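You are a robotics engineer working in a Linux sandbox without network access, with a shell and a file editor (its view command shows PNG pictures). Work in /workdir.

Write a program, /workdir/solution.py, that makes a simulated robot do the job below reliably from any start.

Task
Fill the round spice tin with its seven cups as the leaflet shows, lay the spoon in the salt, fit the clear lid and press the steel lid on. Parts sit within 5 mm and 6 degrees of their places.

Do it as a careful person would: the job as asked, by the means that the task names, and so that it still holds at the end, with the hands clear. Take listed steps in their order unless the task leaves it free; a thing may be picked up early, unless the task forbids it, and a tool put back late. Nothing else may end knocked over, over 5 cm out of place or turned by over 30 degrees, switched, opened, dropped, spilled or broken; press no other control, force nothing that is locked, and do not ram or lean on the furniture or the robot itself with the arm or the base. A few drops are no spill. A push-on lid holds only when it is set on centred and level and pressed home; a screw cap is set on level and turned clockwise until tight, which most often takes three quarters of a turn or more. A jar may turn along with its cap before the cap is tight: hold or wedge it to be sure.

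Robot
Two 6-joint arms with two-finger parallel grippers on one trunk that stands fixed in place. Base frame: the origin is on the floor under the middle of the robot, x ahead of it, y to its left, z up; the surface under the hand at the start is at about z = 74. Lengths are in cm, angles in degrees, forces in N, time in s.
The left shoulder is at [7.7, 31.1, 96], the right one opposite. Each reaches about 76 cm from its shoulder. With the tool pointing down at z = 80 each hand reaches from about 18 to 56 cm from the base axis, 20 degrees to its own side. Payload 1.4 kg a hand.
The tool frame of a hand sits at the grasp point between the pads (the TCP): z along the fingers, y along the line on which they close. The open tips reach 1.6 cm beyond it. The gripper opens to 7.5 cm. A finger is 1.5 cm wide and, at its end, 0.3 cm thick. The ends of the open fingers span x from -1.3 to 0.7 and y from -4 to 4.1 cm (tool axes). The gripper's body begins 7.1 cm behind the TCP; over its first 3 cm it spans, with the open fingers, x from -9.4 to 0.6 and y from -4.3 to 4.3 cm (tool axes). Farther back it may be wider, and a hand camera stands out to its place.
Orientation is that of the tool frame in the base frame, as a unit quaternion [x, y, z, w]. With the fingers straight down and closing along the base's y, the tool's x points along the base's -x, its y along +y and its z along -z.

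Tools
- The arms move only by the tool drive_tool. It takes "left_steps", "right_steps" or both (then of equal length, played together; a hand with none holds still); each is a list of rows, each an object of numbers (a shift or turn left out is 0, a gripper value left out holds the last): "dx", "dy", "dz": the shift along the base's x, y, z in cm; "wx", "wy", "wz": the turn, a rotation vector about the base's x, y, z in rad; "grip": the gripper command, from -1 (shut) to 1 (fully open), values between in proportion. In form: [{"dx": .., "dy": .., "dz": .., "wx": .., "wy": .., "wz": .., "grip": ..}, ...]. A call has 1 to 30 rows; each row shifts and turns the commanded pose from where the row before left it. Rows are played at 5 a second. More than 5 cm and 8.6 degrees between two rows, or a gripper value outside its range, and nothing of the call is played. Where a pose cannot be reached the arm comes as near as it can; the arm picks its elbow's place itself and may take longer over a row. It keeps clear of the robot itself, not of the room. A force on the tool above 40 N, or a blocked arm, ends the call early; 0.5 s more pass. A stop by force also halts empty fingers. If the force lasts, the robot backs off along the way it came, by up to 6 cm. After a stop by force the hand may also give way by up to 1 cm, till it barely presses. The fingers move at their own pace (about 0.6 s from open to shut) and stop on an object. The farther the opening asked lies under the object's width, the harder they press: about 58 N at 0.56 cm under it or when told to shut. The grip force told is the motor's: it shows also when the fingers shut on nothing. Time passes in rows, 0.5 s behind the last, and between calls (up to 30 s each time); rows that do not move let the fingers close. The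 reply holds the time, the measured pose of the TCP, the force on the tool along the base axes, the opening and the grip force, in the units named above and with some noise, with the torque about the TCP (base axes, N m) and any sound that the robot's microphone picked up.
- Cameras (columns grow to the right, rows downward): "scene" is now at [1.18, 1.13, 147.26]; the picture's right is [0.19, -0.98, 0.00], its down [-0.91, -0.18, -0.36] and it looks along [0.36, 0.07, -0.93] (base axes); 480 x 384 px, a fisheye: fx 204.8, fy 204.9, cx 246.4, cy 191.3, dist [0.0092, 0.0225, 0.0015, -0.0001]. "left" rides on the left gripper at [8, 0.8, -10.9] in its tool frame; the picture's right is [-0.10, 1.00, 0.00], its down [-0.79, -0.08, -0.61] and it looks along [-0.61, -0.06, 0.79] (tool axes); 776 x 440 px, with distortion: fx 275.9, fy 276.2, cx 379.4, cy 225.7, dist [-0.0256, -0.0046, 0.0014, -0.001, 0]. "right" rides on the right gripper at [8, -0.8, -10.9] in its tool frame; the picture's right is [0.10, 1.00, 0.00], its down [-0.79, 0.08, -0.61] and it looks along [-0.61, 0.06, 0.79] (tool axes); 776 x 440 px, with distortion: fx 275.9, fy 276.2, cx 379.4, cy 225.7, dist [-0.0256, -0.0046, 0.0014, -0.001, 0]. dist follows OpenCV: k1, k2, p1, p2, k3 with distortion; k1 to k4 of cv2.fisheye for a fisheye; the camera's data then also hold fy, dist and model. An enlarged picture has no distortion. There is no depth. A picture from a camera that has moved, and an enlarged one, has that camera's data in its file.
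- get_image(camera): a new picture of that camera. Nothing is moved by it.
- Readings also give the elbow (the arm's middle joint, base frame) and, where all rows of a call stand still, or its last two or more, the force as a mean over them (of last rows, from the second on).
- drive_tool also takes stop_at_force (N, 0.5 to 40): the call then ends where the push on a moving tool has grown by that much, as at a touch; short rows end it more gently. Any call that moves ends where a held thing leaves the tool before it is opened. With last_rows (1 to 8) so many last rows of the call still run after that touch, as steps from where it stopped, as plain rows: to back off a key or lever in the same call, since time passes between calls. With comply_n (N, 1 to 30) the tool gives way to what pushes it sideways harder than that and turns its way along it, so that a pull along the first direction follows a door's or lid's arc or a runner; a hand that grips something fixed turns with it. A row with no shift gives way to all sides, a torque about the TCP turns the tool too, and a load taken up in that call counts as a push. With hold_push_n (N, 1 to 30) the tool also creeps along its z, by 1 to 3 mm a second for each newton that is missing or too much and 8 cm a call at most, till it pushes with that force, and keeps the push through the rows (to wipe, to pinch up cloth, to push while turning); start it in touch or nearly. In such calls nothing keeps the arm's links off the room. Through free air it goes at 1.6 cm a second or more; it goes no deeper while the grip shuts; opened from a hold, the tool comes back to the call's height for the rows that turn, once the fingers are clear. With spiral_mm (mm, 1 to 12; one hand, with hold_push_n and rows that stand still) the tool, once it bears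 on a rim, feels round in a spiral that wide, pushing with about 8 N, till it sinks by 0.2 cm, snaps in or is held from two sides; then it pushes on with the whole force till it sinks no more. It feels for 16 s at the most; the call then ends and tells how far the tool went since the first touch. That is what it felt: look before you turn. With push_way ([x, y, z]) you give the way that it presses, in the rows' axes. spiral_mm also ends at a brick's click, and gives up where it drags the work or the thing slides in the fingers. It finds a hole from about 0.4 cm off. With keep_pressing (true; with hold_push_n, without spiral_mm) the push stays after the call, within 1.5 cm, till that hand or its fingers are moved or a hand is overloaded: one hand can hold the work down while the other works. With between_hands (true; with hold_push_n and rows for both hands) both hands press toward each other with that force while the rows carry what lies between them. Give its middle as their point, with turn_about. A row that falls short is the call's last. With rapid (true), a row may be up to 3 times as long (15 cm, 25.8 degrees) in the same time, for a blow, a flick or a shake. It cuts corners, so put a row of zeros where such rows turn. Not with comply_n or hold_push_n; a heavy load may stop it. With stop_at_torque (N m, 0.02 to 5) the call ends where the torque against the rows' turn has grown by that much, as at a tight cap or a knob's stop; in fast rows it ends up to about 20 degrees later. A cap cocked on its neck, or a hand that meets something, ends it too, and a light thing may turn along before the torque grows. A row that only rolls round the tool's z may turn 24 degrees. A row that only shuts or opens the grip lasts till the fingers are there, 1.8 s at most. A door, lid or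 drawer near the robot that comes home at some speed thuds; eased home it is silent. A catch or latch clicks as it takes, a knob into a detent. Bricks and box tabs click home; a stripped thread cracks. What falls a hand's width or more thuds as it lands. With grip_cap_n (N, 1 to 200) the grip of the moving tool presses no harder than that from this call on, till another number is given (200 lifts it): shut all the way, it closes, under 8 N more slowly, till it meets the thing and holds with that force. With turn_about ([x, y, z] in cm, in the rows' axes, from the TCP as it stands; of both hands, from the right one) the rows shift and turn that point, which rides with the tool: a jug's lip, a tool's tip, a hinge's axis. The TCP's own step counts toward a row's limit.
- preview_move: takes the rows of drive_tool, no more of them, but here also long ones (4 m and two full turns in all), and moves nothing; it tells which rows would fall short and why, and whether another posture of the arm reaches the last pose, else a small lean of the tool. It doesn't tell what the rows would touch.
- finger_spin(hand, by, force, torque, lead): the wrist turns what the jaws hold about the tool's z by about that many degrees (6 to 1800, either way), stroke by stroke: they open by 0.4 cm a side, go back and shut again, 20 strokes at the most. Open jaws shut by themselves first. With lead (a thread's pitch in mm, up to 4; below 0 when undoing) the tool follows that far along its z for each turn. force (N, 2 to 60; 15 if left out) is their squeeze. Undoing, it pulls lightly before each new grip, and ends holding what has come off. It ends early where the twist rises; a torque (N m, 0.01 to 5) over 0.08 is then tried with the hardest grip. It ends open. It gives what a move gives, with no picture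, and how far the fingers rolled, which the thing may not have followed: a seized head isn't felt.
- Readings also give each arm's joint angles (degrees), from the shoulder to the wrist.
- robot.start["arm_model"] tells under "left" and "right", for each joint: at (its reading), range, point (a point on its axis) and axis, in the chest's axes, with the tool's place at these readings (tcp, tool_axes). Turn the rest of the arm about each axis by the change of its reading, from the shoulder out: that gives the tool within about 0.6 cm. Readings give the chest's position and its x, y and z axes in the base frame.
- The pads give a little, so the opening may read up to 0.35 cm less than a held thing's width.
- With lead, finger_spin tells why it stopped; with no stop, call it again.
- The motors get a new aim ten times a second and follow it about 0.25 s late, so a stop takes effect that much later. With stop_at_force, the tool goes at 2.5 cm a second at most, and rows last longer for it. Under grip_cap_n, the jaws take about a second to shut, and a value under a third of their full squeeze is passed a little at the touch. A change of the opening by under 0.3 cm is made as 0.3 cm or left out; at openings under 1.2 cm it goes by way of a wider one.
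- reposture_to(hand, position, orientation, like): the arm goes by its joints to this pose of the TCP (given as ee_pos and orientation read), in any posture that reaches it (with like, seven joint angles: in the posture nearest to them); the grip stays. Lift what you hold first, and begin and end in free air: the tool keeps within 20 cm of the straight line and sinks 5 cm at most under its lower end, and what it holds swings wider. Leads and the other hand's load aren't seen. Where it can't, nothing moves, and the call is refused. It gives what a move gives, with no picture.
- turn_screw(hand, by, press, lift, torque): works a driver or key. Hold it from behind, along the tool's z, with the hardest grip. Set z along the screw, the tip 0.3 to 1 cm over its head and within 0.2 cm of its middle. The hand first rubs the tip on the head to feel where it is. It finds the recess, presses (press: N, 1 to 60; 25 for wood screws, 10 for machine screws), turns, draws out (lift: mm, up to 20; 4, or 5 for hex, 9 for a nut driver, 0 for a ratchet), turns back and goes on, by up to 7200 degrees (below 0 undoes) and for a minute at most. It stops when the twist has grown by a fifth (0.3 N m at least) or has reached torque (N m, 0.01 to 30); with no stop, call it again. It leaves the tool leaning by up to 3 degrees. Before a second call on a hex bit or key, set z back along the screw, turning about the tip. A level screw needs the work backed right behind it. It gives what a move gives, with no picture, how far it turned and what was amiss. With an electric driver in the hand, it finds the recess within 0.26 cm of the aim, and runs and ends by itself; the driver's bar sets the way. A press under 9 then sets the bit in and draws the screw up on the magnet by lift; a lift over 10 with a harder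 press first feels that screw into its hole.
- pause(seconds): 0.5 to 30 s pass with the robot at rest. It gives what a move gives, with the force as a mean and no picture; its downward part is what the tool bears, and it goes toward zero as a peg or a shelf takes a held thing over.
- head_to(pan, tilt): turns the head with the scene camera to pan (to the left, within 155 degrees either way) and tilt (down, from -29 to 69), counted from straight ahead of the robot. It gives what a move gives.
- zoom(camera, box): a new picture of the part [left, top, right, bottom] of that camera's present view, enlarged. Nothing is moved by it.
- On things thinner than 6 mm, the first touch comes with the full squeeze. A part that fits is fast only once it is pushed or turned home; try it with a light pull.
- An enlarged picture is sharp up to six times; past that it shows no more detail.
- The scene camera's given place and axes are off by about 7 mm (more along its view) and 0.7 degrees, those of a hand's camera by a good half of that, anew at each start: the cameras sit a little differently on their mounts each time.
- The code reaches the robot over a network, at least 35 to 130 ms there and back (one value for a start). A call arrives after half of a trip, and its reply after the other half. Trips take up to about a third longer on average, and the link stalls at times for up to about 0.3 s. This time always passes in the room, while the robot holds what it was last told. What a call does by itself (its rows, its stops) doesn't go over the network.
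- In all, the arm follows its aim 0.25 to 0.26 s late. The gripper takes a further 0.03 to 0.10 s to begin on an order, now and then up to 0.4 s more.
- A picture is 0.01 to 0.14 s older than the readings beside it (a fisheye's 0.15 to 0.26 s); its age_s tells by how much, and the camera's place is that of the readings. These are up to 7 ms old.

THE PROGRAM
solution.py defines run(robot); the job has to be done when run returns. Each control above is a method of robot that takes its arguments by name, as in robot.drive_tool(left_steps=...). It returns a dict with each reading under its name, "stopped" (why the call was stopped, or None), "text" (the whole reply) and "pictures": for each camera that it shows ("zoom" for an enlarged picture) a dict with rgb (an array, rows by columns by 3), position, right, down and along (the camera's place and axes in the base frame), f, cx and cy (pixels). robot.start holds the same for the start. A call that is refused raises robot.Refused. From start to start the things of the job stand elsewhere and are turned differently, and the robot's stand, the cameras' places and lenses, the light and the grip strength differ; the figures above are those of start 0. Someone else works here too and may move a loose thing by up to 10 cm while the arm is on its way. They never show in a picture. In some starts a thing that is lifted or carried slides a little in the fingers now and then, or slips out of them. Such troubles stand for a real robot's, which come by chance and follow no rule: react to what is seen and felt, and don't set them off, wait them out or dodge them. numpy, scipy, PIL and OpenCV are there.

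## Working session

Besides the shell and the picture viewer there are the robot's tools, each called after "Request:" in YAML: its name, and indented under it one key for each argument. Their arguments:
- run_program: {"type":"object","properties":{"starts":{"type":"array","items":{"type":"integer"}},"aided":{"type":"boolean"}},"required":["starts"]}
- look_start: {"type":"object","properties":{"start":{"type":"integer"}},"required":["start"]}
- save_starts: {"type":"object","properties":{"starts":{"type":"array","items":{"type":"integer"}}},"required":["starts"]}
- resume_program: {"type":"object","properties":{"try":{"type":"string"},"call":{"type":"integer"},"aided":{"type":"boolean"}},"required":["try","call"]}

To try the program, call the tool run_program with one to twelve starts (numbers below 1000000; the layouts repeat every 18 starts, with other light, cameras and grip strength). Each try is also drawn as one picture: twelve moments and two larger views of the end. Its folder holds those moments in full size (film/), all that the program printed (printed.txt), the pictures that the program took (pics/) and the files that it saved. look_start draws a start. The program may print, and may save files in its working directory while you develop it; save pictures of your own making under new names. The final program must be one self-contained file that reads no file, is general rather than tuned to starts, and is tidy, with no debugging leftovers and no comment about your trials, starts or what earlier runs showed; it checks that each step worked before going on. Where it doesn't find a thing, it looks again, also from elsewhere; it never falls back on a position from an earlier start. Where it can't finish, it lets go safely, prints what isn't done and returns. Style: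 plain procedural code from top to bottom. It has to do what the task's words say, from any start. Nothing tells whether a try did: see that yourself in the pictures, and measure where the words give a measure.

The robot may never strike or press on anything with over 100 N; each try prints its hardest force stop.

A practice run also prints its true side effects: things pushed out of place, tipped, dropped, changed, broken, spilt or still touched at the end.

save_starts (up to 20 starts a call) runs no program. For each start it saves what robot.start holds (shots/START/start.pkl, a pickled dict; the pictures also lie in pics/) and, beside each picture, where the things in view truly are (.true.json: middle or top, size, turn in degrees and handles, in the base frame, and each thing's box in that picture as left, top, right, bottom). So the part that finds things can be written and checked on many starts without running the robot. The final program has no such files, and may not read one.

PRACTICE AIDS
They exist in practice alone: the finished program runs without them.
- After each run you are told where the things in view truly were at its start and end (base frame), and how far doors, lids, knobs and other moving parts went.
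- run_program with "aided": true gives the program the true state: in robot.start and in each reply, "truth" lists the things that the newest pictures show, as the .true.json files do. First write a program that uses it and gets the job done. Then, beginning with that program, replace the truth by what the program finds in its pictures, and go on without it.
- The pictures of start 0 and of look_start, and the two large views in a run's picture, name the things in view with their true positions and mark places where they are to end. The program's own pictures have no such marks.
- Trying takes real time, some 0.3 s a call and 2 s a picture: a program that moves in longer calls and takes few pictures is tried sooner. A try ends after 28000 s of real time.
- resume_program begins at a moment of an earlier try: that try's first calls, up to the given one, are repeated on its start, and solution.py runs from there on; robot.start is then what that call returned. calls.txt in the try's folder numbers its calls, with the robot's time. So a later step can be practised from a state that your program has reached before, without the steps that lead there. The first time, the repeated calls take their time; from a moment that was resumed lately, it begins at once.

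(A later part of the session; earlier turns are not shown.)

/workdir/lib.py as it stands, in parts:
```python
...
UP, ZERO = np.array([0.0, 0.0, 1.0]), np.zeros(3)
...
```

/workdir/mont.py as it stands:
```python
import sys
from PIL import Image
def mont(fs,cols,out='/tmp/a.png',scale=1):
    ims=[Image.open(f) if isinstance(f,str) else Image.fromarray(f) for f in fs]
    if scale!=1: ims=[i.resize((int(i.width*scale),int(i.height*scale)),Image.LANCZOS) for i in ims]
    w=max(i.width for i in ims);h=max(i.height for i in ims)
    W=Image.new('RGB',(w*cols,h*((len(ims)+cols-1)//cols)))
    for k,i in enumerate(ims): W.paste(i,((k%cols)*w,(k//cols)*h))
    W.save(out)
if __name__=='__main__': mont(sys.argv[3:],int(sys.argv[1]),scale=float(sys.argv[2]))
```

```bash
cd /workdir && cat lg.sh; grep -n "====" runs/047_start90037/log.txt; ./lg.sh 047_start90037 "==== little" | cut -c1-200 | head -150
```

```text
#!/bin/bash
# lg.sh RUN FROM-REGEX [N]
grep -vE "creep| go |gap " runs/$1/log.txt | awk -v p="$2" '$0~p{f=1} f' | sed -E 's/ tin \[[^]]*\]$//; s/ +/ /g' | cut -c1-${4:-170} | head -${3:-60}
5:   9.8 v1   ==== salt cup right pitch 20 yaw 0 w 5.4 [-0.56  0.    0.75] room 0.60 [34.2  18.07 78.4 ] 61 -> [ 49.57 -13.04  78.6 ] 20 TIN
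100: 113.6 v22  ==== fennel cup left pitch 35 yaw 0 w 5.4 [-0.07  0.    0.86] room 0.60 [59.43  7.28 78.8 ] -25 -> [37.37 -6.8  78.  ] -50 STOP
147: 183.1 v29  ==== fennel cup right pitch 10 yaw 0 w 5.4 [0.29 0.   0.71] room 0.60 [37.52 -8.27 78.  ] -20 -> [46.74 -8.1  78.6 ] -55 TIN
224: 253.3 v44  ==== chilli cup left pitch 55 yaw 0 w 5.4 [-0.99  0.    1.08] room 0.50 [67.04 16.38 78.4 ] 10 -> [50.33  6.72 78.8 ] -25 STOP
269: 320.2 v50  ==== chilli cup right pitch 35 yaw 0 w 5.4 [-0.07  0.    0.86] room 0.36 [50.34  6.31 78.8 ] 40 -> [52.57 -8.08 78.6 ] 45 TIN
347: 395.5 v66  ==== fennel cup right pitch 10 yaw 0 w 4.0 [-0.05  0.    0.91] room 0.59 [46.91 -7.93 78.3 ] -55 -> [46.68 -8.07 78.3 ] -55 TIN
396: 462.2 v74  ==== turmeric cup left pitch 15 yaw 0 w 5.4 [0.22 0.   0.73] room 0.60 [48.   32.17 78.4 ] 4 -> [37.31 -6.8  78.  ] -40 STOP
445: 530.2 v81  ==== turmeric cup right pitch 35 yaw 0 w 5.4 [-0.07  0.    0.86] room 0.38 [37.38 -7.99 78.  ] 5 -> [ 55.28 -13.03  78.6 ] -15 TIN
523: 601.5 v96  ==== cumin cup left pitch 25 yaw 0 w 5.4 [-0.28  0.    0.78] room 0.60 [59.38 16.3  78.8 ] -15 -> [37.36 -6.81 78.  ] -50 STOP
573: 671.2 v103 ==== cumin cup right pitch 5 yaw 0 w 5.4 [-0.33  0.    0.7 ] room 0.31 [37.49 -7.76 78.  ] -20 -> [ 52.43 -18.02  78.6 ] 115 TIN
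661: 760.0 v120 ==== coriander cup left pitch 15 yaw 0 w 5.4 [0.22 0.   0.73] room 0.60 [51.06 19.46 78.8 ] -15 -> [37.4  -6.79 78.  ] -40 STOP
711: 828.6 v126 ==== coriander cup right pitch 5 yaw 0 w 5.4 [-0.33  0.    0.7 ] room 0.30 [37.35 -7.76 78.  ] -15 -> [ 46.71 -18.02  78.6 ] 55 TIN
790: 909.3 v140 ==== mustard cup left pitch 20 yaw 0 w 5.4 [0.14 0.   0.75] room 0.60 [57.93 28.08 78.8 ] 0 -> [37.38 -6.8  78.  ] -45 STOP
837: 976.6 v145 ==== mustard cup right pitch 15 yaw 0 w 5.4 [-0.13  0.    0.73] room 0.43 [37.16 -7.57 78.  ] -10 -> [ 43.85 -13.06  79.4 ] 0 TIN
935:1084.0 v163 ==== little spice spoon right pitch 10 yaw -180 w 0.8 [-2.17  0.    1.48] room 0.27 [40.96  6.62 75.65] -107 -> [ 49.58 -11.92  77.35] -90 TIN
1014:1175.0 v174 ==== little spice spoon left pitch 20 yaw 0 w 0.8 [2.07 0.   0.35] room 0.35 [ 49.71 -12.5   77.57] -85 -> [37.36 -2.8  74.9 ] -120 STOP
1084.0 v163 ==== little spice spoon right pitch 10 yaw -180 w 0.8 [-2.17 0. 1.48] room 0.27 [40.96 6.62 75.65] -107 -> [ 49.58 -11.92 77.35] -90 TIN
1107.1 v164 fix [-0.32 -0.78 -0.18] [-3.39 2.95 -4.57] cover 0.82
1111.9 v164 reach 0.01 36.56
1115.2 v165 fix [-0.12 -0.17 -0.1 ] [-0.11 0.21 0.36] cover 0.71
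1115.2 v165 reach 0.01 35.99
1115.2 v165 stage 3.50 0.42 est [40.78 6.25 78.81]
1116.4 v166 fix [ 0.14 -0.17 -0.04] [-0.11 -0.57 -0.75] cover 0.72
1116.4 v166 reach 0.01 34.66
1116.4 v166 stage 3.50 0.10 est [41.06 6.6 78.96]
1118.7 v167 fix [-0.12 0.14 -0.01] [ 0.15 -0.05 0.83] cover 0.80
1118.7 v167 reach 0.01 34.47
1118.7 v167 stage 1.60 0.16 est [40.88 6.79 77.21]
1122.7 v167 FELT 0.13 [-0.16 -0.83 1. ] [-1.7, -1.4, 5.1]
1140.4 v168 held [-0.4 0.04 0.01] [0. 0.2 0. ] cover 0.73 0.72
1143.9 v169 fix [-0.72 -0.06 0.04] [-1.06 2.9 -2.4 ] cover 0.83
1143.9 v170 held [ 0.06 -0.02 0.07] [ 0. -2.82 -0. ] cover 0.82 0.72
1143.9 v170 room now 0.27 short 0.75 -90.00
1143.9 v170 reach 0.01 43.24
1150.1 v171 fix [-0.08 0.13 -0.01] [-0.07 0.03 0.21] cover 0.75
1150.1 v172 held [-0.1 0.05 0.04] [-0. 0.54 0. ] cover 0.70 0.72
1150.1 v172 reach 0.01 42.87
1150.1 v172 stage 4.80 0.20 est [ 49.49 -11.61 81.82]
1152.8 v173 fix [ 0.02 -0.06 -0.04] [ 0.16 -0.03 -0.09] cover 0.72
1152.8 v173 reach 0.01 42.65
1152.8 v173 stage 2.40 0.09 est [ 49.63 -11.71 79.58]
1156.3 v173 HELD UP 0.61
1156.3 v173 down [0.07 0.01 0.61] est [ 49.65 -11.91 78.7 ]
1175.0 v174 cups [0.22 0.13 0.06 0.14 0.13 0.09 0.15] [3 6 0 1 2 4 5] [0.67 0.8 0.95 0.99 0.99 0.95 0.73] [0.04 0.05 0.02]
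1175.0 v174 standing 0.67 0.63 5 [ 0.02 -0.05 -2.5 ]
1175.0 v174 standing 0.80 0.93 1 [-2.79 5.03 -2.5 ]
1175.0 v174 standing 0.95 0.95 0 [ 3.04 4.94 -2.5 ]
1175.0 v174 standing 0.99 0.94 2 [ 5.73 -0.11 -2.5 ]
1175.0 v174 standing 0.99 1.00 0 [ 2.76 -5.03 -2.5 ]
1175.0 v174 standing 0.95 0.95 0 [-2.95 -4.94 -2.5 ]
1175.0 v174 standing 0.73 0.98 12 [-5.67 -0.05 -2.5 ]
1175.0 v174 flat? 0.53 [ 0.17 -0.46 -0.02] -90.89
1175.0 v174 in salt? 0.69 [ 0.13 -0.55 0.22] -84.86 27.41
1175.0 v174 SURVEY [ 49.57 -13.05 80.8 ] 0.83 sal [ 0.02 -0.05] 0.63 fen [0.08 0.07] 0.93 chi [ 0.18 -0.02] 0.95 tur [ 0. -0.11] 0.94 cum [-0.1 -0.07] 1.00 cor [-0.09 0.0
1175.0 v174 ==== little spice spoon left pitch 20 yaw 0 w 0.8 [2.07 0. 0.35] room 0.35 [ 49.71 -12.5 77.57] -85 -> [37.36 -2.8 74.9 ] -120 STOP
1208.0 v175 fix [ 0.15 -0.4 0.49] [-1.63 -1.85 1.53] cover 0.81
1213.3 v175 reach 0.01 15.13
1221.8 v176 fix [-0.18 -0.14 -0.19] [-0.12 0.14 0.02] cover 0.79
1221.8 v176 reach 0.01 14.68
1221.8 v176 stage 4.40 0.20 est [ 49.59 -12.59 81.62]
1225.0 v177 fix [0.04 0.06 0.02] [ 0.03 0.02 -0.06] cover 0.81
1225.0 v177 reach 0.01 14.82
1225.0 v177 stage 4.40 0.05 est [ 49.76 -12.51 81.96]
1228.4 v177 reach 0.01 14.82
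1228.4 v177 stage 1.70 0.14 est [ 49.69 -12.49 78.92]
1251.1 v178 cups [0.22 0.13 0.06 0.12 0.13 0.1 0.15] [3 6 0 1 2 4 5] [0.62 0.79 0.96 0.98 1. 0.95 0.7 ] [0.05 0.05 0.02]
1251.1 v178 standing 0.62 0.63 1 [ 0.02 -0.05 -2.5 ]
1251.1 v178 standing 0.79 0.93 2 [-2.78 5.02 -2.5 ]
1251.1 v178 standing 0.96 0.95 0 [ 3.05 4.94 -2.5 ]
1251.1 v178 standing 0.98 0.94 2 [ 5.73 -0.11 -2.5 ]
1251.1 v178 standing 1.00 1.00 0 [ 2.76 -5.03 -2.5 ]
1251.1 v178 standing 0.95 0.95 1 [-2.96 -4.94 -2.5 ]
1251.1 v178 standing 0.70 0.99 11 [-5.68 -0.07 -2.5 ]
1251.1 v178 flat? 0.54 [ 0.12 -0.47 -0.02] -88.75
1251.1 v178 in salt?
1251.1 v178 SURVEY FAILED
```

```bash
cd /workdir && awk 'NR>=935' runs/047_start90037/log.txt | sed -E 's/ +/ /g' | cut -c1-170 | grep -v standing | sed -n 38,160p; cat show.py
```

```text
1143.9 v170 held [ 0.06 -0.02 0.07] [ 0. -2.82 -0. ] cover 0.82 0.72
1143.9 v170 room now 0.27 short 0.75 -90.00
1143.9 v170 reach 0.01 43.24
1145.4 v170 go 1 [0.17 0.01 0.15] 0.18
1146.6 v170 creep [ 0.02 0.04 -0.24] [-4.8 -1.9 -0.7]
1147.8 v170 creep [-0.06 -0.06 -0. ] [5. 2.7 1.4]
1149.0 v170 creep [ 0.01 -0.05 0.01] [-0.4 0.3 0.6]
1150.1 v170 creep [0.04 0.08 0.26] [-0.3 0.5 0.1]
1150.1 v171 fix [-0.08 0.13 -0.01] [-0.07 0.03 0.21] cover 0.75
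1150.1 v172 held [-0.1 0.05 0.04] [-0. 0.54 0. ] cover 0.70 0.72
1150.1 v172 reach 0.01 42.87
1150.1 v172 stage 4.80 0.20 est [ 49.49 -11.61 81.82]
1150.1 v172 go 0 [ 0.09 -0.1 0. ] 0.13
1151.9 v172 creep [ 0.1 -0.12 0.19] [-0.2 0.2 1.4]
1152.8 v172 creep [ 0.02 -0.03 0.16] [0.2 0.2 1. ]
1152.8 v173 fix [ 0.02 -0.06 -0.04] [ 0.16 -0.03 -0.09] cover 0.72
1152.8 v173 reach 0.01 42.65
1152.8 v173 stage 2.40 0.09 est [ 49.63 -11.71 79.58]
1154.4 v173 creep [ 0.14 -0.03 0.21] [4.9 2.5 0.1]
1155.3 v173 creep [-0. -0.05 -0.2 ] [-2.9 0.5 1.5]
1156.3 v173 creep [-0.07 -0.01 -0.61] [1. 0.5 4.7]
1156.3 v173 HELD UP 0.61
1156.3 v173 down [0.07 0.01 0.61] est [ 49.65 -11.91 78.7 ]
1158.2 v173 gap 1.50 1.51 0.00 [-0.9, -0.9, 1.1]
1159.5 v173 creep [0.01 0.07 0.12] [-1.1 0.2 -0.7]
1160.5 v173 creep [ 0.15 -0.07 0.15] [-1.2 0. -1.3]
1161.5 v173 creep [ 0.02 0.04 -0.01] [ 0. 0. -1.1]
1162.6 v173 creep [ 0.01 0.01 -0.17] [-0.3 0.3 -0.9]
1163.8 v173 creep [-0.09 -0.01 -0.21] [-0.3 0.2 -0.9]
1164.9 v173 creep [ 0.01 -0.06 -0.08] [ 1.6 0.6 -0.8]
1175.0 v173 gap 7.50 7.50 0.10 [0.0, 0.7, -0.2]
1175.0 v174 cups [0.22 0.13 0.06 0.14 0.13 0.09 0.15] [3 6 0 1 2 4 5] [0.67 0.8 0.95 0.99 0.99 0.95 0.73] [0.04 0.05 0.02]
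1175.0 v174 flat? 0.53 [ 0.17 -0.46 -0.02] -90.89
1175.0 v174 in salt? 0.69 [ 0.13 -0.55 0.22] -84.86 27.41
1175.0 v174 SURVEY [ 49.57 -13.05 80.8 ] 0.83 sal [ 0.02 -0.05] 0.63 fen [0.08 0.07] 0.93 chi [ 0.18 -0.02] 0.95 tur [ 0. -0.11] 0.94 cum [-0.1 -0.07] 1.00 cor [-0.09 0.0
1175.0 v174 ==== little spice spoon left pitch 20 yaw 0 w 0.8 [2.07 0. 0.35] room 0.35 [ 49.71 -12.5 77.57] -85 -> [37.36 -2.8 74.9 ] -120 STOP
1208.0 v175 fix [ 0.15 -0.4 0.49] [-1.63 -1.85 1.53] cover 0.81
1213.3 v175 gap 1.70 1.68 0.10 [0.4, 0.1, 0.7]
1213.3 v175 reach 0.01 15.13
1217.0 v175 go 3 [-0.04 -0.1 0. ] 0.11
1218.3 v175 creep [ 0.04 0.17 -0.25] [11.3 -7.8 -0.1]
1219.5 v175 creep [-0.02 -0.08 0.08] [-3.4 1.1 0. ]
1220.6 v175 creep [0.11 0.14 0.03] [ 2.1 -1.8 0.7]
1221.8 v175 creep [-0.04 -0.11 0.18] [-2. 0.4 0.1]
1221.8 v176 fix [-0.18 -0.14 -0.19] [-0.12 0.14 0.02] cover 0.79
1221.8 v176 reach 0.01 14.68
1221.8 v176 stage 4.40 0.20 est [ 49.59 -12.59 81.62]
1225.0 v176 go 3 [0.01 0.01 0.04] 0.02
1225.0 v177 fix [0.04 0.06 0.02] [ 0.03 0.02 -0.06] cover 0.81
1225.0 v177 reach 0.01 14.82
1225.0 v177 stage 4.40 0.05 est [ 49.76 -12.51 81.96]
1225.0 v177 go 0 [-0.05 0.01 0. ] 0.05
1226.3 v177 creep [-0.03 -0.11 0.03] [ 9.8 -8.1 -0.8]
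1227.3 v177 creep [-0.08 0.18 -0.52] [-0.3 0.9 0.4]
1228.4 v177 creep [ 0.01 -0.01 0.35] [ 6.9 -4.5 0.1]
1228.4 v177 reach 0.01 14.82
1228.4 v177 stage 1.70 0.14 est [ 49.69 -12.49 78.92]
1229.6 v177 creep [ 0.05 -0.07 0.29] [ 0. 0.7 -0.2]
1230.5 v177 creep [ 0.21 -0.08 0.57] [ 2.8 -1.7 -0.1]
1231.5 v177 creep [ 0.13 -0.11 0.45] [-1.4 1.9 -0.9]
1232.5 v177 creep [ 0. -0.02 0.14] [ 1.8 -2.3 -0.4]
1233.4 v177 creep [-0.08 0.01 -0.15] [ 2.4 -1.8 0. ]
1234.6 v177 creep [-0.04 0.06 -0.15] [ 0.6 -0.5 -1.5]
1235.7 v177 creep [-0.01 -0.01 0. ] [ 1.1 -0.7 -0.4]
1236.9 v177 creep [ 0.03 0.02 -0.09] [-0.5 0. -2. ]
1238.0 v177 creep [ 0.04 -0.04 -0.16] [ 1.5 -0.6 -1.2]
1251.1 v177 gap 7.50 7.50 0.10 [-0.1, 0.4, 0.0]
1251.1 v178 cups [0.22 0.13 0.06 0.12 0.13 0.1 0.15] [3 6 0 1 2 4 5] [0.62 0.79 0.96 0.98 1. 0.95 0.7 ] [0.05 0.05 0.02]
1251.1 v178 flat? 0.54 [ 0.12 -0.47 -0.02] -88.75
1251.1 v178 in salt?
1251.1 v178 SURVEY FAILED
1251.1 v179 cups [0.23 0.14 0.06 0.14 0.14 0.09 0.16] [4 6 0 1 2 3 5] [0.67 0.76 0.95 0.99 0.98 0.92 0.7 ] [0.03 0.04 0.02]
1251.1 v179 flat? 0.57 [-0.17 0.01 -0.04] -79.83
1251.1 v179 in salt?
1251.1 v179 SURVEY FAILED
1251.1 v180 cups [0.23 0.12 0.05 0.13 0.12 0.07 0.16] [4 5 0 2 1 3 6] [0.69 0.79 0.92 0.99 0.99 0.94 0.68] [0.05 0.05 0.02]
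1251.1 v180 flat? 0.54 [ 0.15 -0.43 -0.02] -90.50
1251.1 v180 in salt?
1251.1 v180 SURVEY FAILED
1251.1 v180 END mem 421 cpu 181.31
import sys,pickle,cv2,numpy as np,glob
from mont import mont
def load(run):
    V=pickle.load(open(glob.glob(f'runs/{run}')[-1]+'/views.pkl','rb'))
    for v in V: v['rgb']=cv2.imdecode(v['jpg'],1)
    return V
def draw(v,label='',marks=True,W=640,H=480):
    im=(255*(v['rgb']/255.)**0.7).astype(np.uint8); k=min(W/im.shape[1],H/im.shape[0])
    im=cv2.resize(im,None,fx=k,fy=k,interpolation=cv2.INTER_AREA if k<1 else cv2.INTER_CUBIC)
    if marks:
      for px,good in v.get('marks',[]):
        for p,g in zip(px+v['middle'],good):
            if np.abs(p).max()<5000: cv2.circle(im,tuple(np.round((p+.5)*k-.5).astype(int)),1,(0,255,0) if g else (255,0,255),-1)
    cv2.putText(im,label,(4,16),0,0.6,(255,255,0),2)
    return im
if __name__=='__main__':
    V=load(sys.argv[1]); cols=int(sys.argv[2]); W=1560//cols
    ids=[]
    for a in sys.argv[3:]:
        if a=='n': continue
        ids+=list(range(int(a.split('-')[0]),int(a.split('-')[-1])+1))
    mont([draw(V[i-1],f'v{i}','n' not in sys.argv,W,int(W*.7)) for i in ids if i<=len(V)],cols)
```

```bash
cd /workdir && python3 show.py 047_start90037 3 168-173 && cp /tmp/a.png /tmp/b.png && python3 show.py 047_start90037 3 175-177
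```

```text
(no output)
```

View /tmp/b.png

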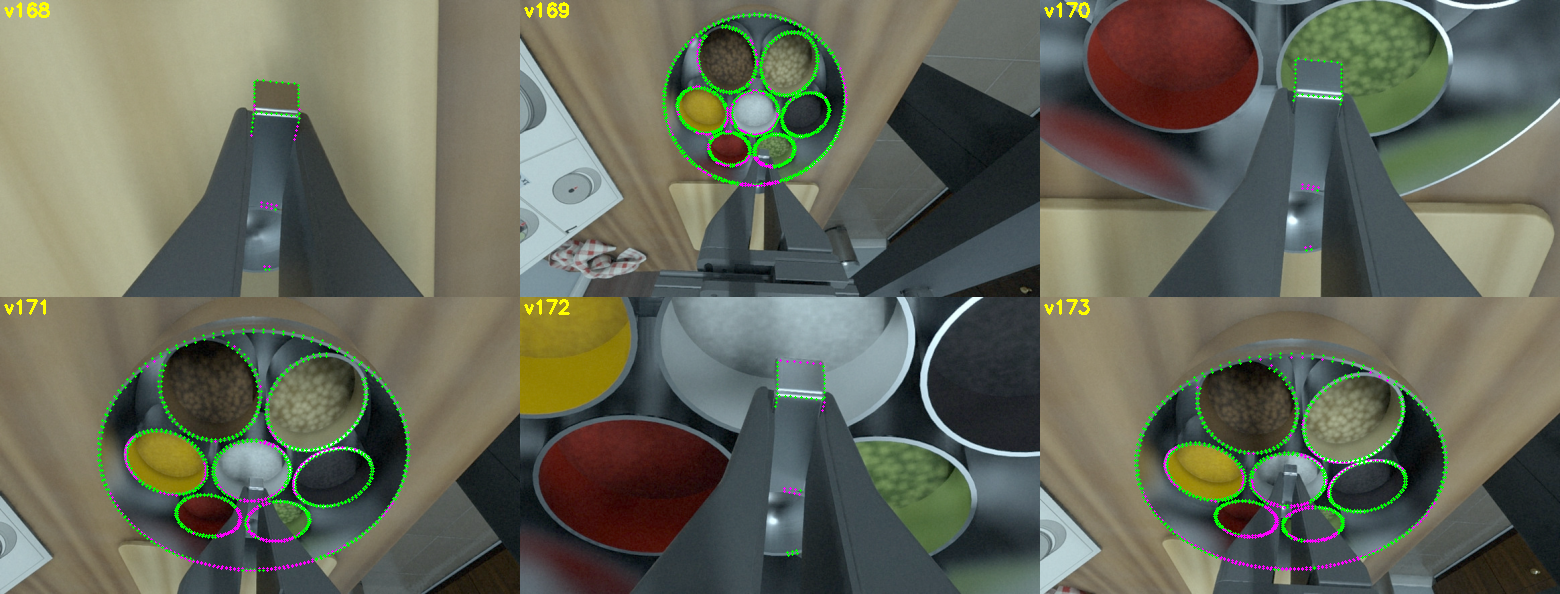

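View /tmp/a.png

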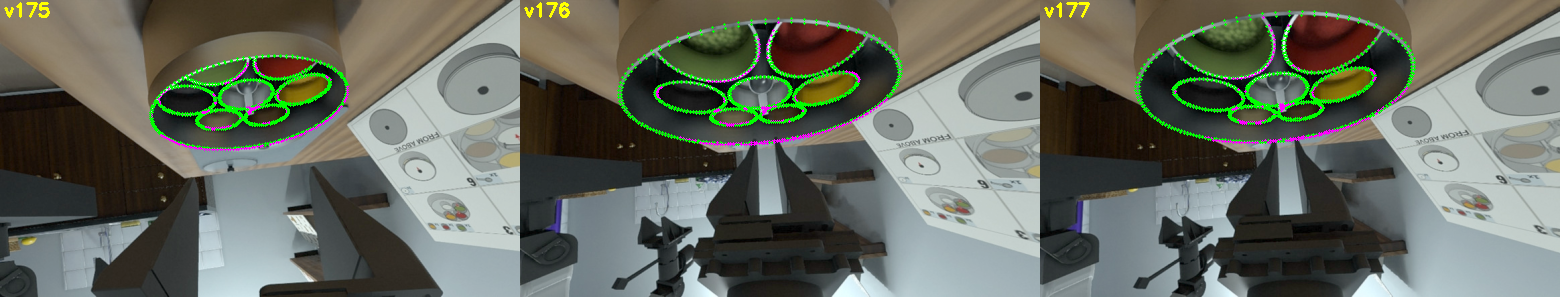

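```bash
cd /workdir && cat > t53.py <<'E'
import glob,re
for f in sorted(glob.glob('runs/0[234]*_start*/log.txt')):
    if int(f[5:8])<30: continue
    L=[re.sub(' +',' ',l.strip()) for l in open(f)]
    idx=[i for i,l in enumerate(L) if '====' in l]+[len(L)]
    for a,b in zip(idx,idx[1:]):
        if 'little' in L[a] and L[a].endswith('TIN'):
            seg=L[a:b]
            m=re.search(r'spoon (\w+) pitch (\S+) yaw (\S+) w (\S+)',L[a])
            held=[re.search(r'held (\[.*?\])',l).group(1) for l in seg if ' held ' in l]
            felt=[l.split('FELT')[1].split()[0] for l in seg if 'FELT' in l]
            hu=[l.split('HELD UP')[1] for l in seg if 'HELD UP' in l]
            sh=[l.split('short')[1].split()[0] for l in seg if 'room now' in l]
            fl=[l.split('flat?')[1] for l in seg if 'flat?' in l][:1]
            ins=[l.split('salt?')[1] for l in seg if 'in salt?' in l][:1]
            print(f[5:-8].replace('_start','/'),*m.groups(),'F',*felt,held[:1],'s',*sh,'HU' if hu else '',*hu,'|',*fl,'IN' if ins else '',*ins)
E
python3 t53.py | cut -c1-170
```

```text
030/55 right 10 -180 0.8 F 0.17 ['[-0.04 0. 0. ]'] s 0.25  |  0.76 [ 0.05 -0.12 0.01] -90.18 
030/57 left 30 0 0.8 F 0.10 ['[-0.03 0. 0.08]'] s 0.15  |  0.71 [-0.09 0.19 0.01] -89.24 
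030/59 right 5 -180 0.8 F 0.17 ['[-0.11 0.01 0.03]'] s 0.35  |  0.72 [-0.06 -0.03 0.01] -88.58 
030/61 right 0 -180 0.8 F 0.01 ['[-0.3 0.03 -0.13]'] s 0.25  |  0.76 [ 0.06 -0. -0. ] -90.77 
030/63 left 35 0 0.8 F 0.05 ['[ 0.05 -0.02 0.05]'] s 0.15  |  0.71 [0.15 0.1 0.03] -90.45 
030/67 right 10 -180 0.8 F 0.08 ['[-0.31 0.02 -0.01]'] s 0.75  |  0.71 [ 0.03 -0.09 0. ] -91.67 
030/74 left 45 0 0.8 F -0.06 ['[ 0.03 0.02 -0.46]'] s 0.95  |  0.69 [-0.01 0.04 0.01] -92.57 
030/78 right -5 -180 0.8 F 0.96 [] s  |  0.21 [-0.51 0. -0.01] -104.22 IN 
030/78 right 10 -180 0.8 F 0.12 ['[ 0. -0. -0.05]'] s 0.15  |  0.72 [0. 0.02 0.03] -91.95 
034/72 right -5 -180 0.8 F 0.16 ['[-0.05 0.01 -0.03]'] s 0.15  |  0.75 [ 0.12 -0.04 -0.01] -92.49 
034/76 right -5 -180 0.8 F 0.24 ['[-0.32 0.03 -0.13]'] s 0.15  |  0.77 [ 0.1 -0.16 0. ] -90.33 
034/80 left 30 0 0.8 F 0.11 ['[-0.05 -0.01 0.13]'] s 0.15  |  0.76 [ 0. -0.08 0.02] -90.27 
034/82 right 0 -180 0.8 F -0.01 ['[ 0.14 0. -0.1 ]'] s 0.15  |  0.74 [ 0.09 -0.01 -0.03] -90.43 
034/83 left 25 0 0.8 F 0.13 ['[ 0.07 0. -0.04]'] s 0.25  |  0.69 [-0.08 -0.07 0.01] -90.15 
034/84 right 10 -180 0.8 F 0.23 ['[-0.27 0.04 0.01]'] s 0.45  |  0.74 [ 0.14 -0.09 -0.04] -91.28 
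034/86 right -5 -180 0.8 F 0.13 ['[-0.12 -0. -0.11]'] s 0.15  |  0.76 [ 0.06 -0.15 0. ] -90.38 
034/87 left 45 0 0.8 F 0.06 ['[ 0.23 -0.01 -0.27]'] s 0.85  |  0.71 [-0.2 -0.01 0.04] -87.50 
034/88 left 30 0 0.8 F -0.00 ['[ 0.21 -0.02 -0.06]'] s 0.15  |  0.78 [-0.02 -0.01 0.02] -89.19 
034/89 right -5 -180 0.8 F -0.07 ['[-0.18 0.04 -0.22]'] s 0.15  |  0.73 [-0.02 -0.05 0.02] -88.83 
038/1029 left 30 0 0.8 F 0.05 ['[ 0.13 0.02 -0.06]'] s 0.15  |  0.76 [-0.02 -0.06 0. ] -90.71 
038/1062 right -5 -180 0.8 F 0.28 ['[-0.48 -0.01 -0.04]'] s 0.15  |  0.76 [ 0.13 -0.04 0.01] -89.89 
038/1170 right -5 -180 0.8 F 0.22 ['[-0.25 0.02 -0.01]'] s 0.15  |  0.73 [ 0.1 -0.03 -0.02] -90.57 
038/90003 left 30 0 0.8 F 0.09 ['[0.07 0.03 0.02]'] s 0.15  |  0.76 [ 0.02 -0.1 0.03] -92.00 
038/90012 right -5 -180 0.8 F -0.07 ['[-0.02 0.01 -0.21]'] s 0.15  |  0.73 [ 0.04 -0.18 0.03] -91.91 
038/90013 right 15 -180 0.8 F 0.13 ['[-0.06 0. -0. ]'] s 0.15  |  0.69 [-0.06 -0.03 -0.01] -91.59 
038/90014 right 0 -180 0.8 F 0.06 ['[-0.19 0.04 -0.04]'] s 0.35  |  0.74 [ 0.22 -0.1 0.03] -92.79 
038/90015 left 45 0 0.8 F 0.02 ['[ 0.31 -0. -0.33]'] s 0.95  |  0.70 [0.03 0.03 0.02] -88.48 
038/90016 left 30 0 0.8 F 0.06 ['[-0.01 -0.02 0.07]'] s 0.15  |  0.76 [ 0.05 -0.05 -0. ] -90.22 
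038/90017 right -5 -180 0.8 F -0.08 ['[ 0.1 -0.01 -0.26]'] s 0.15  |  0.69 [-0.02 0.03 0.01] -90.55 
040/90023 right 5 -180 0.8 F 0.16 ['[ 0.05 0.03 -0.03]'] s 0.15  |  0.72 [0.11 0.04 0.03] -91.06 
040/90026 left 30 0 0.8 F 0.08 ['[-0.18 -0. 0.09]'] s 0.15  |  0.75 [ 0.07 0.06 -0.01] -90.35 
045/90023 right 5 -180 0.8 F 0.11 ['[ 0.07 0.04 -0.05]'] s 0.15  |  0.75 [0.06 0.17 0.04] -91.10 
046/90030 right -5 -180 0.8 F -0.21 ['[ 0.15 0.01 -0.06]'] s 0.15  |  0.73 [-0. 0.06 0.04] -90.53 
046/90031 right 15 -180 0.8 F 0.15 ['[-0.06 -0.01 -0. ]'] s 0.65  |  0.74 [ 0.09 -0.13 0.01] -91.39 
046/90032 right -5 -180 0.8 F 0.01 ['[-0.08 0.01 -0.21]'] s 0.15  |  0.75 [ 0.1 -0.07 -0.02] -90.62 
046/90033 left 45 0 0.8 F -0.03 ['[-0.02 0.01 -0.11]'] s 0.15  |  0.70 [-0.04 0.02 0.01] -91.16 
046/90034 left 30 0 0.8 F 0.05 ['[-0.01 -0.01 0.02]'] s 0.15  |  0.76 [-0.01 -0.11 0.05] -90.50 
046/90035 right -5 -180 0.8 F 0.07 ['[-0.11 0.03 -0.21]'] s 0.15  |  0.65 [-0.15 -0. -0.01] -88.00 
046/90036 right -5 -180 0.8 F 0.27 ['[-0.06 -0. 0.01]'] s 0.15  |  0.71 [ 0.07 0.09 -0.01] -94.02 
046/90038 left 45 0 0.8 F -0.09 ['[-0.03 0.01 -0.34]'] s 0.85  |  0.64 [-0.13 0.29 0.01] -87.49 
046/90039 left 30 0 0.8 F 0.07 ['[ 0. -0. -0.04]'] s 0.15  |  0.77 [ 0. -0.07 -0.02] -90.45 
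046/90040 right -5 -180 0.8 F 0.12 ['[-0.11 -0.01 0.04]'] s 0.15  |  0.76 [-0.08 -0.13 0. ] -88.87 
046/90041 right 5 -180 0.8 F 0.18 ['[-0.27 0.02 -0.03]'] s 1.25  |  0.71 [-0.11 -0.05 0.04] -87.71 
047/90023 right 5 -180 0.8 F 0.14 ['[0.01 0.04 0. ]'] s 0.15  |  0.69 [0.02 0.06 0.06] -89.60 
047/90037 right 10 -180 0.8 F 0.13 ['[-0.4 0.04 0.01]'] s 0.75 HU  0.61 |  0.53 [ 0.17 -0.46 -0.02] -90.89 IN  0.69 [ 0.13 -0.55 0.22] -84.86 27.41
047/90043 right 0 -180 0.8 F -0.02 ['[-0.24 0. -0.17]'] s 0.25 0.35 HU  1.21 |  0.72 [ 0.03 -0.05 0.03] -91.22 
047/90049 right 15 -180 0.8 F 0.15 ['[-0. -0.01 -0.03]'] s 0.65  |  0.71 [-0.1 0.15 -0.01] -89.08 
047/90055 right 10 -180 0.8 F 0.19 ['[-0.26 0.03 0.02]'] s 0.35  |  0.71 [-0.13 -0.07 0.02] -88.88 
047/90059 right 5 -180 0.8 F 0.16 ['[-0.05 0. -0.04]'] s 0.65  |  0.71 [-0.03 -0.1 -0.01] -89.85 
```

```bash
cd /workdir && cat > t54.py <<'E'
import glob,re
for f in sorted(glob.glob('runs/0[234]*_start*/log.txt')):
    if int(f[5:8])<30: continue
    L=[re.sub(' +',' ',l.strip()) for l in open(f)]
    idx=[i for i,l in enumerate(L) if '====' in l]+[len(L)]
    for a,b in zip(idx,idx[1:]):
        seg=L[a:b]
        for k,l in enumerate(seg):
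            if 'HELD UP' in l:
                nxt=seg[k+1][:70] if k+1<len(seg) else ''
                sh=[x.split('short')[1].split()[0] for x in seg[:k] if 'room now' in x]
                print(f[5:-8].replace('_start','/'),L[a].split('====')[1][:32],'| s',*sh,l.split('HELD')[1],'|',' '.join(nxt.split()[2:]))
        if not any('gap 0' in l for l in seg) and ' w 4.0' not in L[a]:
            print(f[5:-8].replace('_start','/'),L[a].split('====')[1][:32],'NO GRIP')
E
python3 t54.py | cut -c1-170; grep fingers runs/047_start90037/log.txt runs/047_start90055/log.txt| cut -c1-120; sed -n 950,968p runs/047_start90037/log.txt | cut -c1-150
```

```text
030/59  salt cup right pitch 15 yaw 0 w NO GRIP
030/67  spice tin lid right pitch 20 ya | s  UP 1.11 | held [ 0.42 -0.01 -0.23] [ 0.98 1.39 -0. ] cover 0.67 2.08
030/67  spice tin lid right pitch 20 ya | s  UP 1.10 | held [0.01 0.02 0.01] [ 1.23 0.87 -0. ] cover 0.70 2.08
030/67  spice tin lid right pitch 20 ya | s  UP 1.16 | held [0.01 0.02 0.01] [ 1.44 0.39 -0. ] cover 0.71 2.08
030/67  spice tin lid right pitch 20 ya | s  UP 1.08 | held [0.09 0.05 0.06] [2.38 1.88 0. ] cover 0.64 2.08
030/67  spice tin lid right pitch 20 ya | s  UP 1.37 | held [ 0.01 0. -0.01] [ 0.22 0.34 -0. ] cover 0.71 2.08
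030/67  spice tin lid right pitch 20 ya | s  UP 1.24 | held [0.01 0.02 0.01] [0.58 0.67 0. ] cover 0.70 2.08
030/67  spice tin lid right pitch 20 ya | s  UP 1.22 | held [0.02 0.02 0.01] [1.12 0.92 0. ] cover 0.69 2.08
030/67  spice tin lid right pitch 20 ya | s  UP 1.24 | held [0.2 0. 0. ] [ 1.04 -0.45 -0. ] cover 0.57 2.11
030/74  chilli cup left pitch 20 yaw 0  NO GRIP
031/67  BIAS [0.45, 0, 0] | s  UP 1.21 | lid seen 0.64 tin 0.31 [1.3 0.38 0. ]
031/67  BIAS [0.45, 0, 0] | s  UP 0.73 | lid seen 0.75 tin 0.36 [0.73 0.32 0. ]
031/67  BIAS [0.45, 0, 0] NO GRIP
031/67  BIAS [-0.45, 0, 0] | s  UP 0.96 | lid seen 0.78 tin 0.30 [ 0.12 0.4 -0. ]
031/67  BIAS [-0.45, 0, 0] NO GRIP
031/67  BIAS [0, 0.45, 0] | s  UP 1.13 | lid seen 0.73 tin 0.34 [0.98 0.48 0. ]
031/67  BIAS [0, 0.45, 0] NO GRIP
031/67  BIAS [0, -0.45, 0] NO GRIP
031/67  BIAS [0.6, 0.3, 0] | s  UP 1.26 | lid seen 0.63 tin 0.42 [ 0.19 -0.05 -0. ]
031/67  BIAS [0.6, 0.3, 0] NO GRIP
031/67  BIAS [0, 0, 0] NO GRIP
034/72  cumin cup right pitch 35 yaw 0  NO GRIP
034/84  little spice spoon left pitch 4 | s  UP 1.68 | creep [0.05 0.08 0.02] [ 1.6 -2.5 -1.6]
034/84  little spice spoon left pitch 4 NO GRIP
034/86  chilli cup left pitch 40 yaw 0  NO GRIP
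036/90003  salt cup left pitch 45 yaw 0 w  NO GRIP
036/90003  salt cup left pitch 45 yaw 0 w  NO GRIP
036/90003  salt cup left pitch 45 yaw 0 w  NO GRIP
036/90003  salt cup left pitch 45 yaw 0 w  NO GRIP
036/90003  salt cup left pitch 60 yaw 0 w  NO GRIP
036/90003  salt cup left pitch 45 yaw 0 w  NO GRIP
036/90003  salt cup left pitch 60 yaw 0 w  NO GRIP
036/90003  salt cup left pitch 45 yaw 0 w  NO GRIP
038/1170  fennel cup right pitch 30 yaw 0 NO GRIP
038/90015  chilli cup left pitch 25 yaw 0  NO GRIP
040/90023  cumin cup left pitch 50 yaw 0 w NO GRIP
040/90023  cumin cup left pitch 55 yaw 0 w NO GRIP
045/90023  cumin cup left pitch 50 yaw 0 w NO GRIP
046/90030  chilli cup right pitch 35 yaw 0 NO GRIP
046/90030  coriander cup right pitch 5 yaw NO GRIP
046/90031  clear inner lid right pitch 20  | s 0.15  UP 1.24 | down [0.01 0.17 1.23] est [ 53.57 -11.65 80.08]
046/90031  clear inner lid right pitch 20  | s 0.15 0.15  UP 2.10 | down [ 0.07 -0.07 2.1 ] est [ 53.6 -11.9 80.95]
046/90031  clear inner lid right pitch 20  | s 0.15  UP 0.81 | down [-0.1 -0.09 0.8 ] est [ 53.43 -11.92 79.65]
046/90032  salt cup right pitch 25 yaw 0 w NO GRIP
046/90037  chilli cup left pitch 55 yaw 0  NO GRIP
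046/90037  chilli cup left pitch 55 yaw 0  NO GRIP
046/90037  chilli cup left pitch 55 yaw 0  NO GRIP
046/90037  chilli cup left pitch 55 yaw 0  NO GRIP
046/90037  chilli cup left pitch 55 yaw 0  NO GRIP
046/90037  chilli cup left pitch 55 yaw 0  NO GRIP
046/90037  chilli cup left pitch 55 yaw 0  NO GRIP
046/90037  chilli cup left pitch 55 yaw 0  NO GRIP
046/90038  fennel cup left pitch 20 yaw 0  NO GRIP
046/90041  coriander cup right pitch 5 yaw NO GRIP
047/90023  fennel cup left pitch 30 yaw 0  NO GRIP
047/90023  spice tin lid right pitch 35 ya | s  UP 0.58 | lid seen 0.75 tin 0.38 [ 0.41 -0.02 0. ]
047/90037  little spice spoon right pitch  | s 0.75  UP 0.61 | down [0.07 0.01 0.61] est [ 49.65 -11.91 78.7 ]
047/90037  little spice spoon left pitch 2 NO GRIP
047/90043  little spice spoon right pitch  | s 0.25  UP 1.21 | down [-0.05 0.03 1.2 ] est [ 49.65 -22.89 78.8 ]
runs/047_start90037/log.txt:  38.9 v2   fingers right [-0.02 -0.49  0.  ] [0.43]
runs/047_start90037/log.txt: 126.8 v23  fingers left [-0.08 -0.18  0.29] [0.59]
runs/047_start90037/log.txt: 195.9 v30  fingers right [-0.02 -0.49  0.  ] [0.45]
runs/047_start90037/log.txt: 267.0 v45  fingers left [-0.07 -0.18  0.28] [0.59]
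runs/047_start90037/log.txt: 333.7 v51  fingers right [-0.02 -0.49  0.  ] [0.46]
runs/047_start90037/log.txt: 407.3 v68  fingers right [-0.02 -0.49  0.  ] [0.46]
runs/047_start90037/log.txt: 473.6 v75  fingers left [-0.07 -0.18  0.28] [0.58]
runs/047_start90037/log.txt: 614.5 v97  fingers left [-0.07 -0.18  0.28] [0.56]
runs/047_start90055/log.txt:  39.0 v2   fingers right [-0.41  0.76  0.87] [0.46]
runs/047_start90055/log.txt: 120.1 v20  fingers left [-0.26  0.06  0.09] [0.6]
runs/047_start90055/log.txt: 187.4 v26  fingers right [-0.41  0.77  0.86] [0.47]
runs/047_start90055/log.txt: 236.4 v32  fingers right [-0.4   0.77  0.86] [0.47]
runs/047_start90055/log.txt: 321.1 v52  fingers right [-0.4   0.77  0.86] [0.47]
runs/047_start90055/log.txt: 388.6 v61  fingers left [-0.27  0.07  0.1 ] [0.59]
runs/047_start90055/log.txt: 529.7 v81  fingers left [-0.27  0.06  0.09] [0.58]
runs/047_start90055/log.txt: 686.3 v105 fingers left [-0.26  0.06  0.09] [0.56]
1116.4 v166 stage 3.50 0.10 est [41.06  6.6  78.96]
1116.4 v166 go 0 [-0.07  0.01  0.  ] 0.07
1117.8 v166   creep [0.18 0.14 0.31] [-1.5 -2.   0.1]
1118.7 v166   creep [ 0.02 -0.01  0.08] [-2.2 -1.3  1.4]
1118.7 v167    fix [-0.12  0.14 -0.01] [ 0.15 -0.05  0.83] cover 0.80
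1118.7 v167    reach 0.01 34.47
1118.7 v167 stage 1.60 0.16 est [40.88  6.79 77.21]
1122.7 v167 FELT 0.13 [-0.16 -0.83  1.  ] [-1.7, -1.4, 5.1]
1123.6 v167   creep [-0.01 -0.03  0.25] [-1.6 -0.1  0.6]
1124.6 v167   creep [-0.09 -0.03  0.48] [ 0.5 -0.2 -0.1]
1125.6 v167   creep [0.11 0.02 0.43] [ 2.3  2.2 -2.1]
1130.3 v167 go 4 [-0.01  0.08  0.11] 0.09
1131.3 v167   creep [-0.03 -0.15 -0.25] [ 0.3 -0.1  0.6]
1134.0 v167 gap 0 0.72 27.90 [0.5, -0.1, 0.9]
1135.2 v167   creep [ 0.   -0.04 -0.13] [-0.2 -0.1 -1. ]
1136.2 v167   creep [-0.11 -0.02 -0.2 ] [ 0.2  0.5 -0.8]
1137.1 v167   creep [ 0.04 -0.1  -0.22] [-0.6 -0.8 -0.7]
1138.3 v167   creep [-0.14 -0.13 -0.36] [-0.9 -1.6 -0.1]
1139.2 v167   creep [ 0.02 -0.12 -0.07] [ 2.8  2.8 -0.5]
```

```bash
cd /workdir && python3 show.py 047_start90037 2 2 30 51 68; for f in runs/04[67]_start*/log.txt runs/038*/log.txt; do echo $f $(grep "fingers right" $f | tail -1 | cut -d' ' -f3- | sed 's/.*fingers//') $(grep "fingers left" $f | tail -1 | sed 's/.*fingers//'); done
```

```text
runs/046_start90030/log.txt right [0.09 0.17 0.34] [0.49] left [ 0.28 -0.06 -0.44] [0.52]
runs/046_start90031/log.txt right [-0.03 0.49 0.46] [0.59] left [-0.01 -0.4 0.41] [0.56]
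runs/046_start90032/log.txt right [-0.18 -0.4 0.37] [0.44] left [-0.58 0.37 1.07] [0.49]
runs/046_start90033/log.txt right [ 0.34 0.19 -0.33] [0.54] left [ 0.07 -0.46 0.4 ] [0.55]
runs/046_start90034/log.txt right [ 0.64 0.62 -0.49] [0.52] left [ 0.25 -0.38 -0.31] [0.46]
runs/046_start90035/log.txt right [0.4 0.22 0.39] [0.48] left [ 0.01 -0. 0.49] [0.52]
runs/046_start90036/log.txt right [ 0.49 -0.29 0.16] [0.5] left [ 0.73 0.24 -0.09] [0.49]
runs/046_start90037/log.txt right [-0.02 -0.49 0. ] [0.45] left [-0.07 -0.18 0.29] [0.59]
runs/046_start90038/log.txt right [-0.28 -0.19 -0.08] [0.53] left [ 0.02 -0.32 0.58] [0.52]
runs/046_start90039/log.txt right [0.07 0.38 0.5 ] [0.57] left [ 0.57 0.12 -0.23] [0.48]
runs/046_start90040/log.txt right [-0.07 -0.18 0.09] [0.49] left [0.47 0.1 0.39] [0.46]
runs/046_start90041/log.txt right [-0.55 -0.19 -0.31] [0.55] left [-0.19 0.29 -0.04] [0.5]
runs/047_start90023/log.txt right [0.03 0.17 0.08] [0.55] left [-0.61 0.25 0.72] [0.5]
runs/047_start90037/log.txt right [-0.02 -0.49 0. ] [0.46] left [-0.07 -0.18 0.28] [0.56]
runs/047_start90043/log.txt right [ 0.54 0.25 -0.12] [0.51] left [-0.56 0.38 1.18] [0.57]
runs/047_start90049/log.txt right [0.27 0.37 0.14] [0.5] left [ 0.55 -0.07 0.04] [0.53]
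runs/047_start90055/log.txt right [-0.4 0.77 0.86] [0.47] left [-0.26 0.06 0.09] [0.56]
runs/047_start90059/log.txt right [ 0.09 -0.07 -0.27] [0.56] left [ 0.3 0.19 -0.28] [0.51]
runs/038_start1029/log.txt right [-0.39 -0.33 1.12] [0.58] left [-0.14 -0.21 0.29] [0.48]
runs/038_start1062/log.txt right [-0.04 -0.35 -0. ] [0.45] left [-0.19 -0.09 0.4 ] [0.51]
runs/038_start1170/log.txt right [0.73 0.38 0.25] [0.48] left [-0.52 -0.31 0.47] [0.49]
runs/038_start90003/log.txt right [-0.41 -0.17 0.23] [0.51] left [-0.06 0.13 0.42] [0.48]
runs/038_start90012/log.txt right [-0.12 -0.12 0.59] [0.5] left [-0.1 0.04 0.46] [0.52]
runs/038_start90013/log.txt right [ 0.26 0.32 -0.09] [0.51] left [0.11 0.04 0.3 ] [0.53]
runs/038_start90014/log.txt right [ 0.09 -0.08 0.11] [0.45] left [0.26 0.26 0.08] [0.51]
runs/038_start90015/log.txt right [ 0.05 -0.16 0.28] [0.53] left [-0.12 0.11 0.43] [0.52]
runs/038_start90016/log.txt right [-0.28 -0.35 0.75] [0.53] left [ 0.44 0.32 -0.25] [0.44]
runs/038_start90017/log.txt right [ 0.35 -0.54 0.15] [0.47] left [ 0.65 0.06 -0.38] [0.5]
```

View /tmp/a.png

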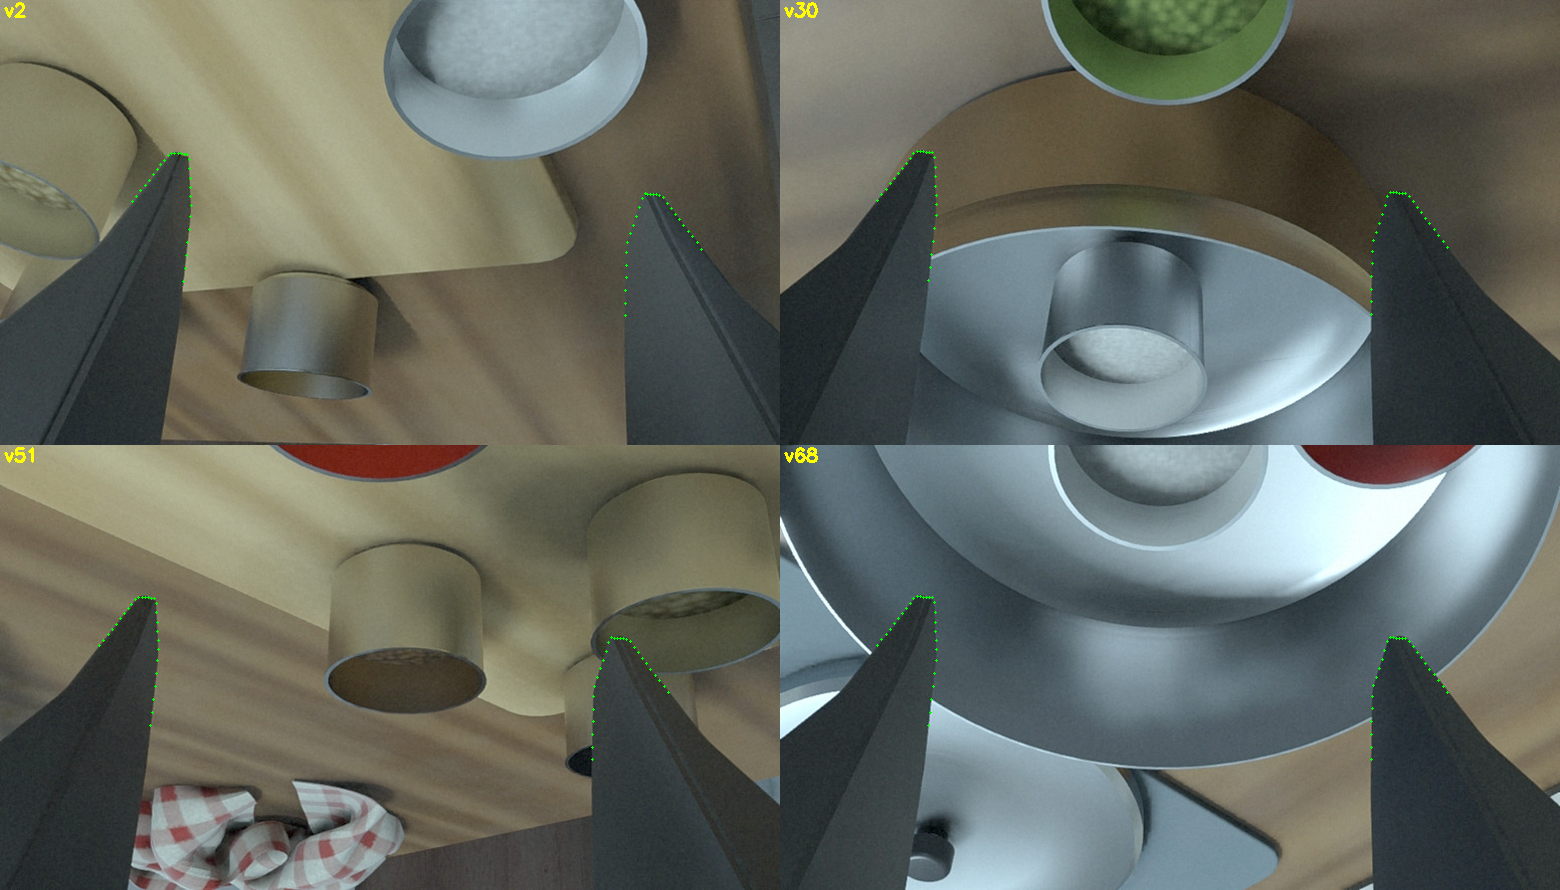

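```bash
cd /workdir && grep -nE " 11(4[0-9]|5[0-9])\.[0-9]" runs/047_start90037/calls.txt | cut -c1-140 | head -40; head -3 runs/047_start90037/calls.txt; cat > solution.py <<'E'
import numpy as np
def run(robot):
    r = robot.get_image(camera="right")
    print(r["right_ee_pos"], r["right_orientation"], r["right_finger_gap"])
    for t in r.get("truth", []): print(t)
E
```

```text
866:866 1140.4 s drive_tool
867:867 1140.5 s zoom
868:868 1143.9 s drive_tool
869:869 1144.0 s zoom
870:870 1144.4 s zoom
871:871 1145.4 s drive_tool
872:872 1146.6 s drive_tool
873:873 1147.8 s drive_tool
874:874 1149.0 s drive_tool
875:875 1150.1 s drive_tool
876:876 1150.2 s zoom
877:877 1150.6 s zoom
878:878 1151.9 s drive_tool
879:879 1152.8 s drive_tool
880:880 1153.0 s zoom
881:881 1154.4 s drive_tool
882:882 1155.3 s drive_tool
883:883 1156.3 s drive_tool
884:884 1158.2 s drive_tool
885:885 1159.5 s drive_tool
1 3.4 s drive_tool
2 4.9 s drive_tool
3 8.3 s drive_tool
```

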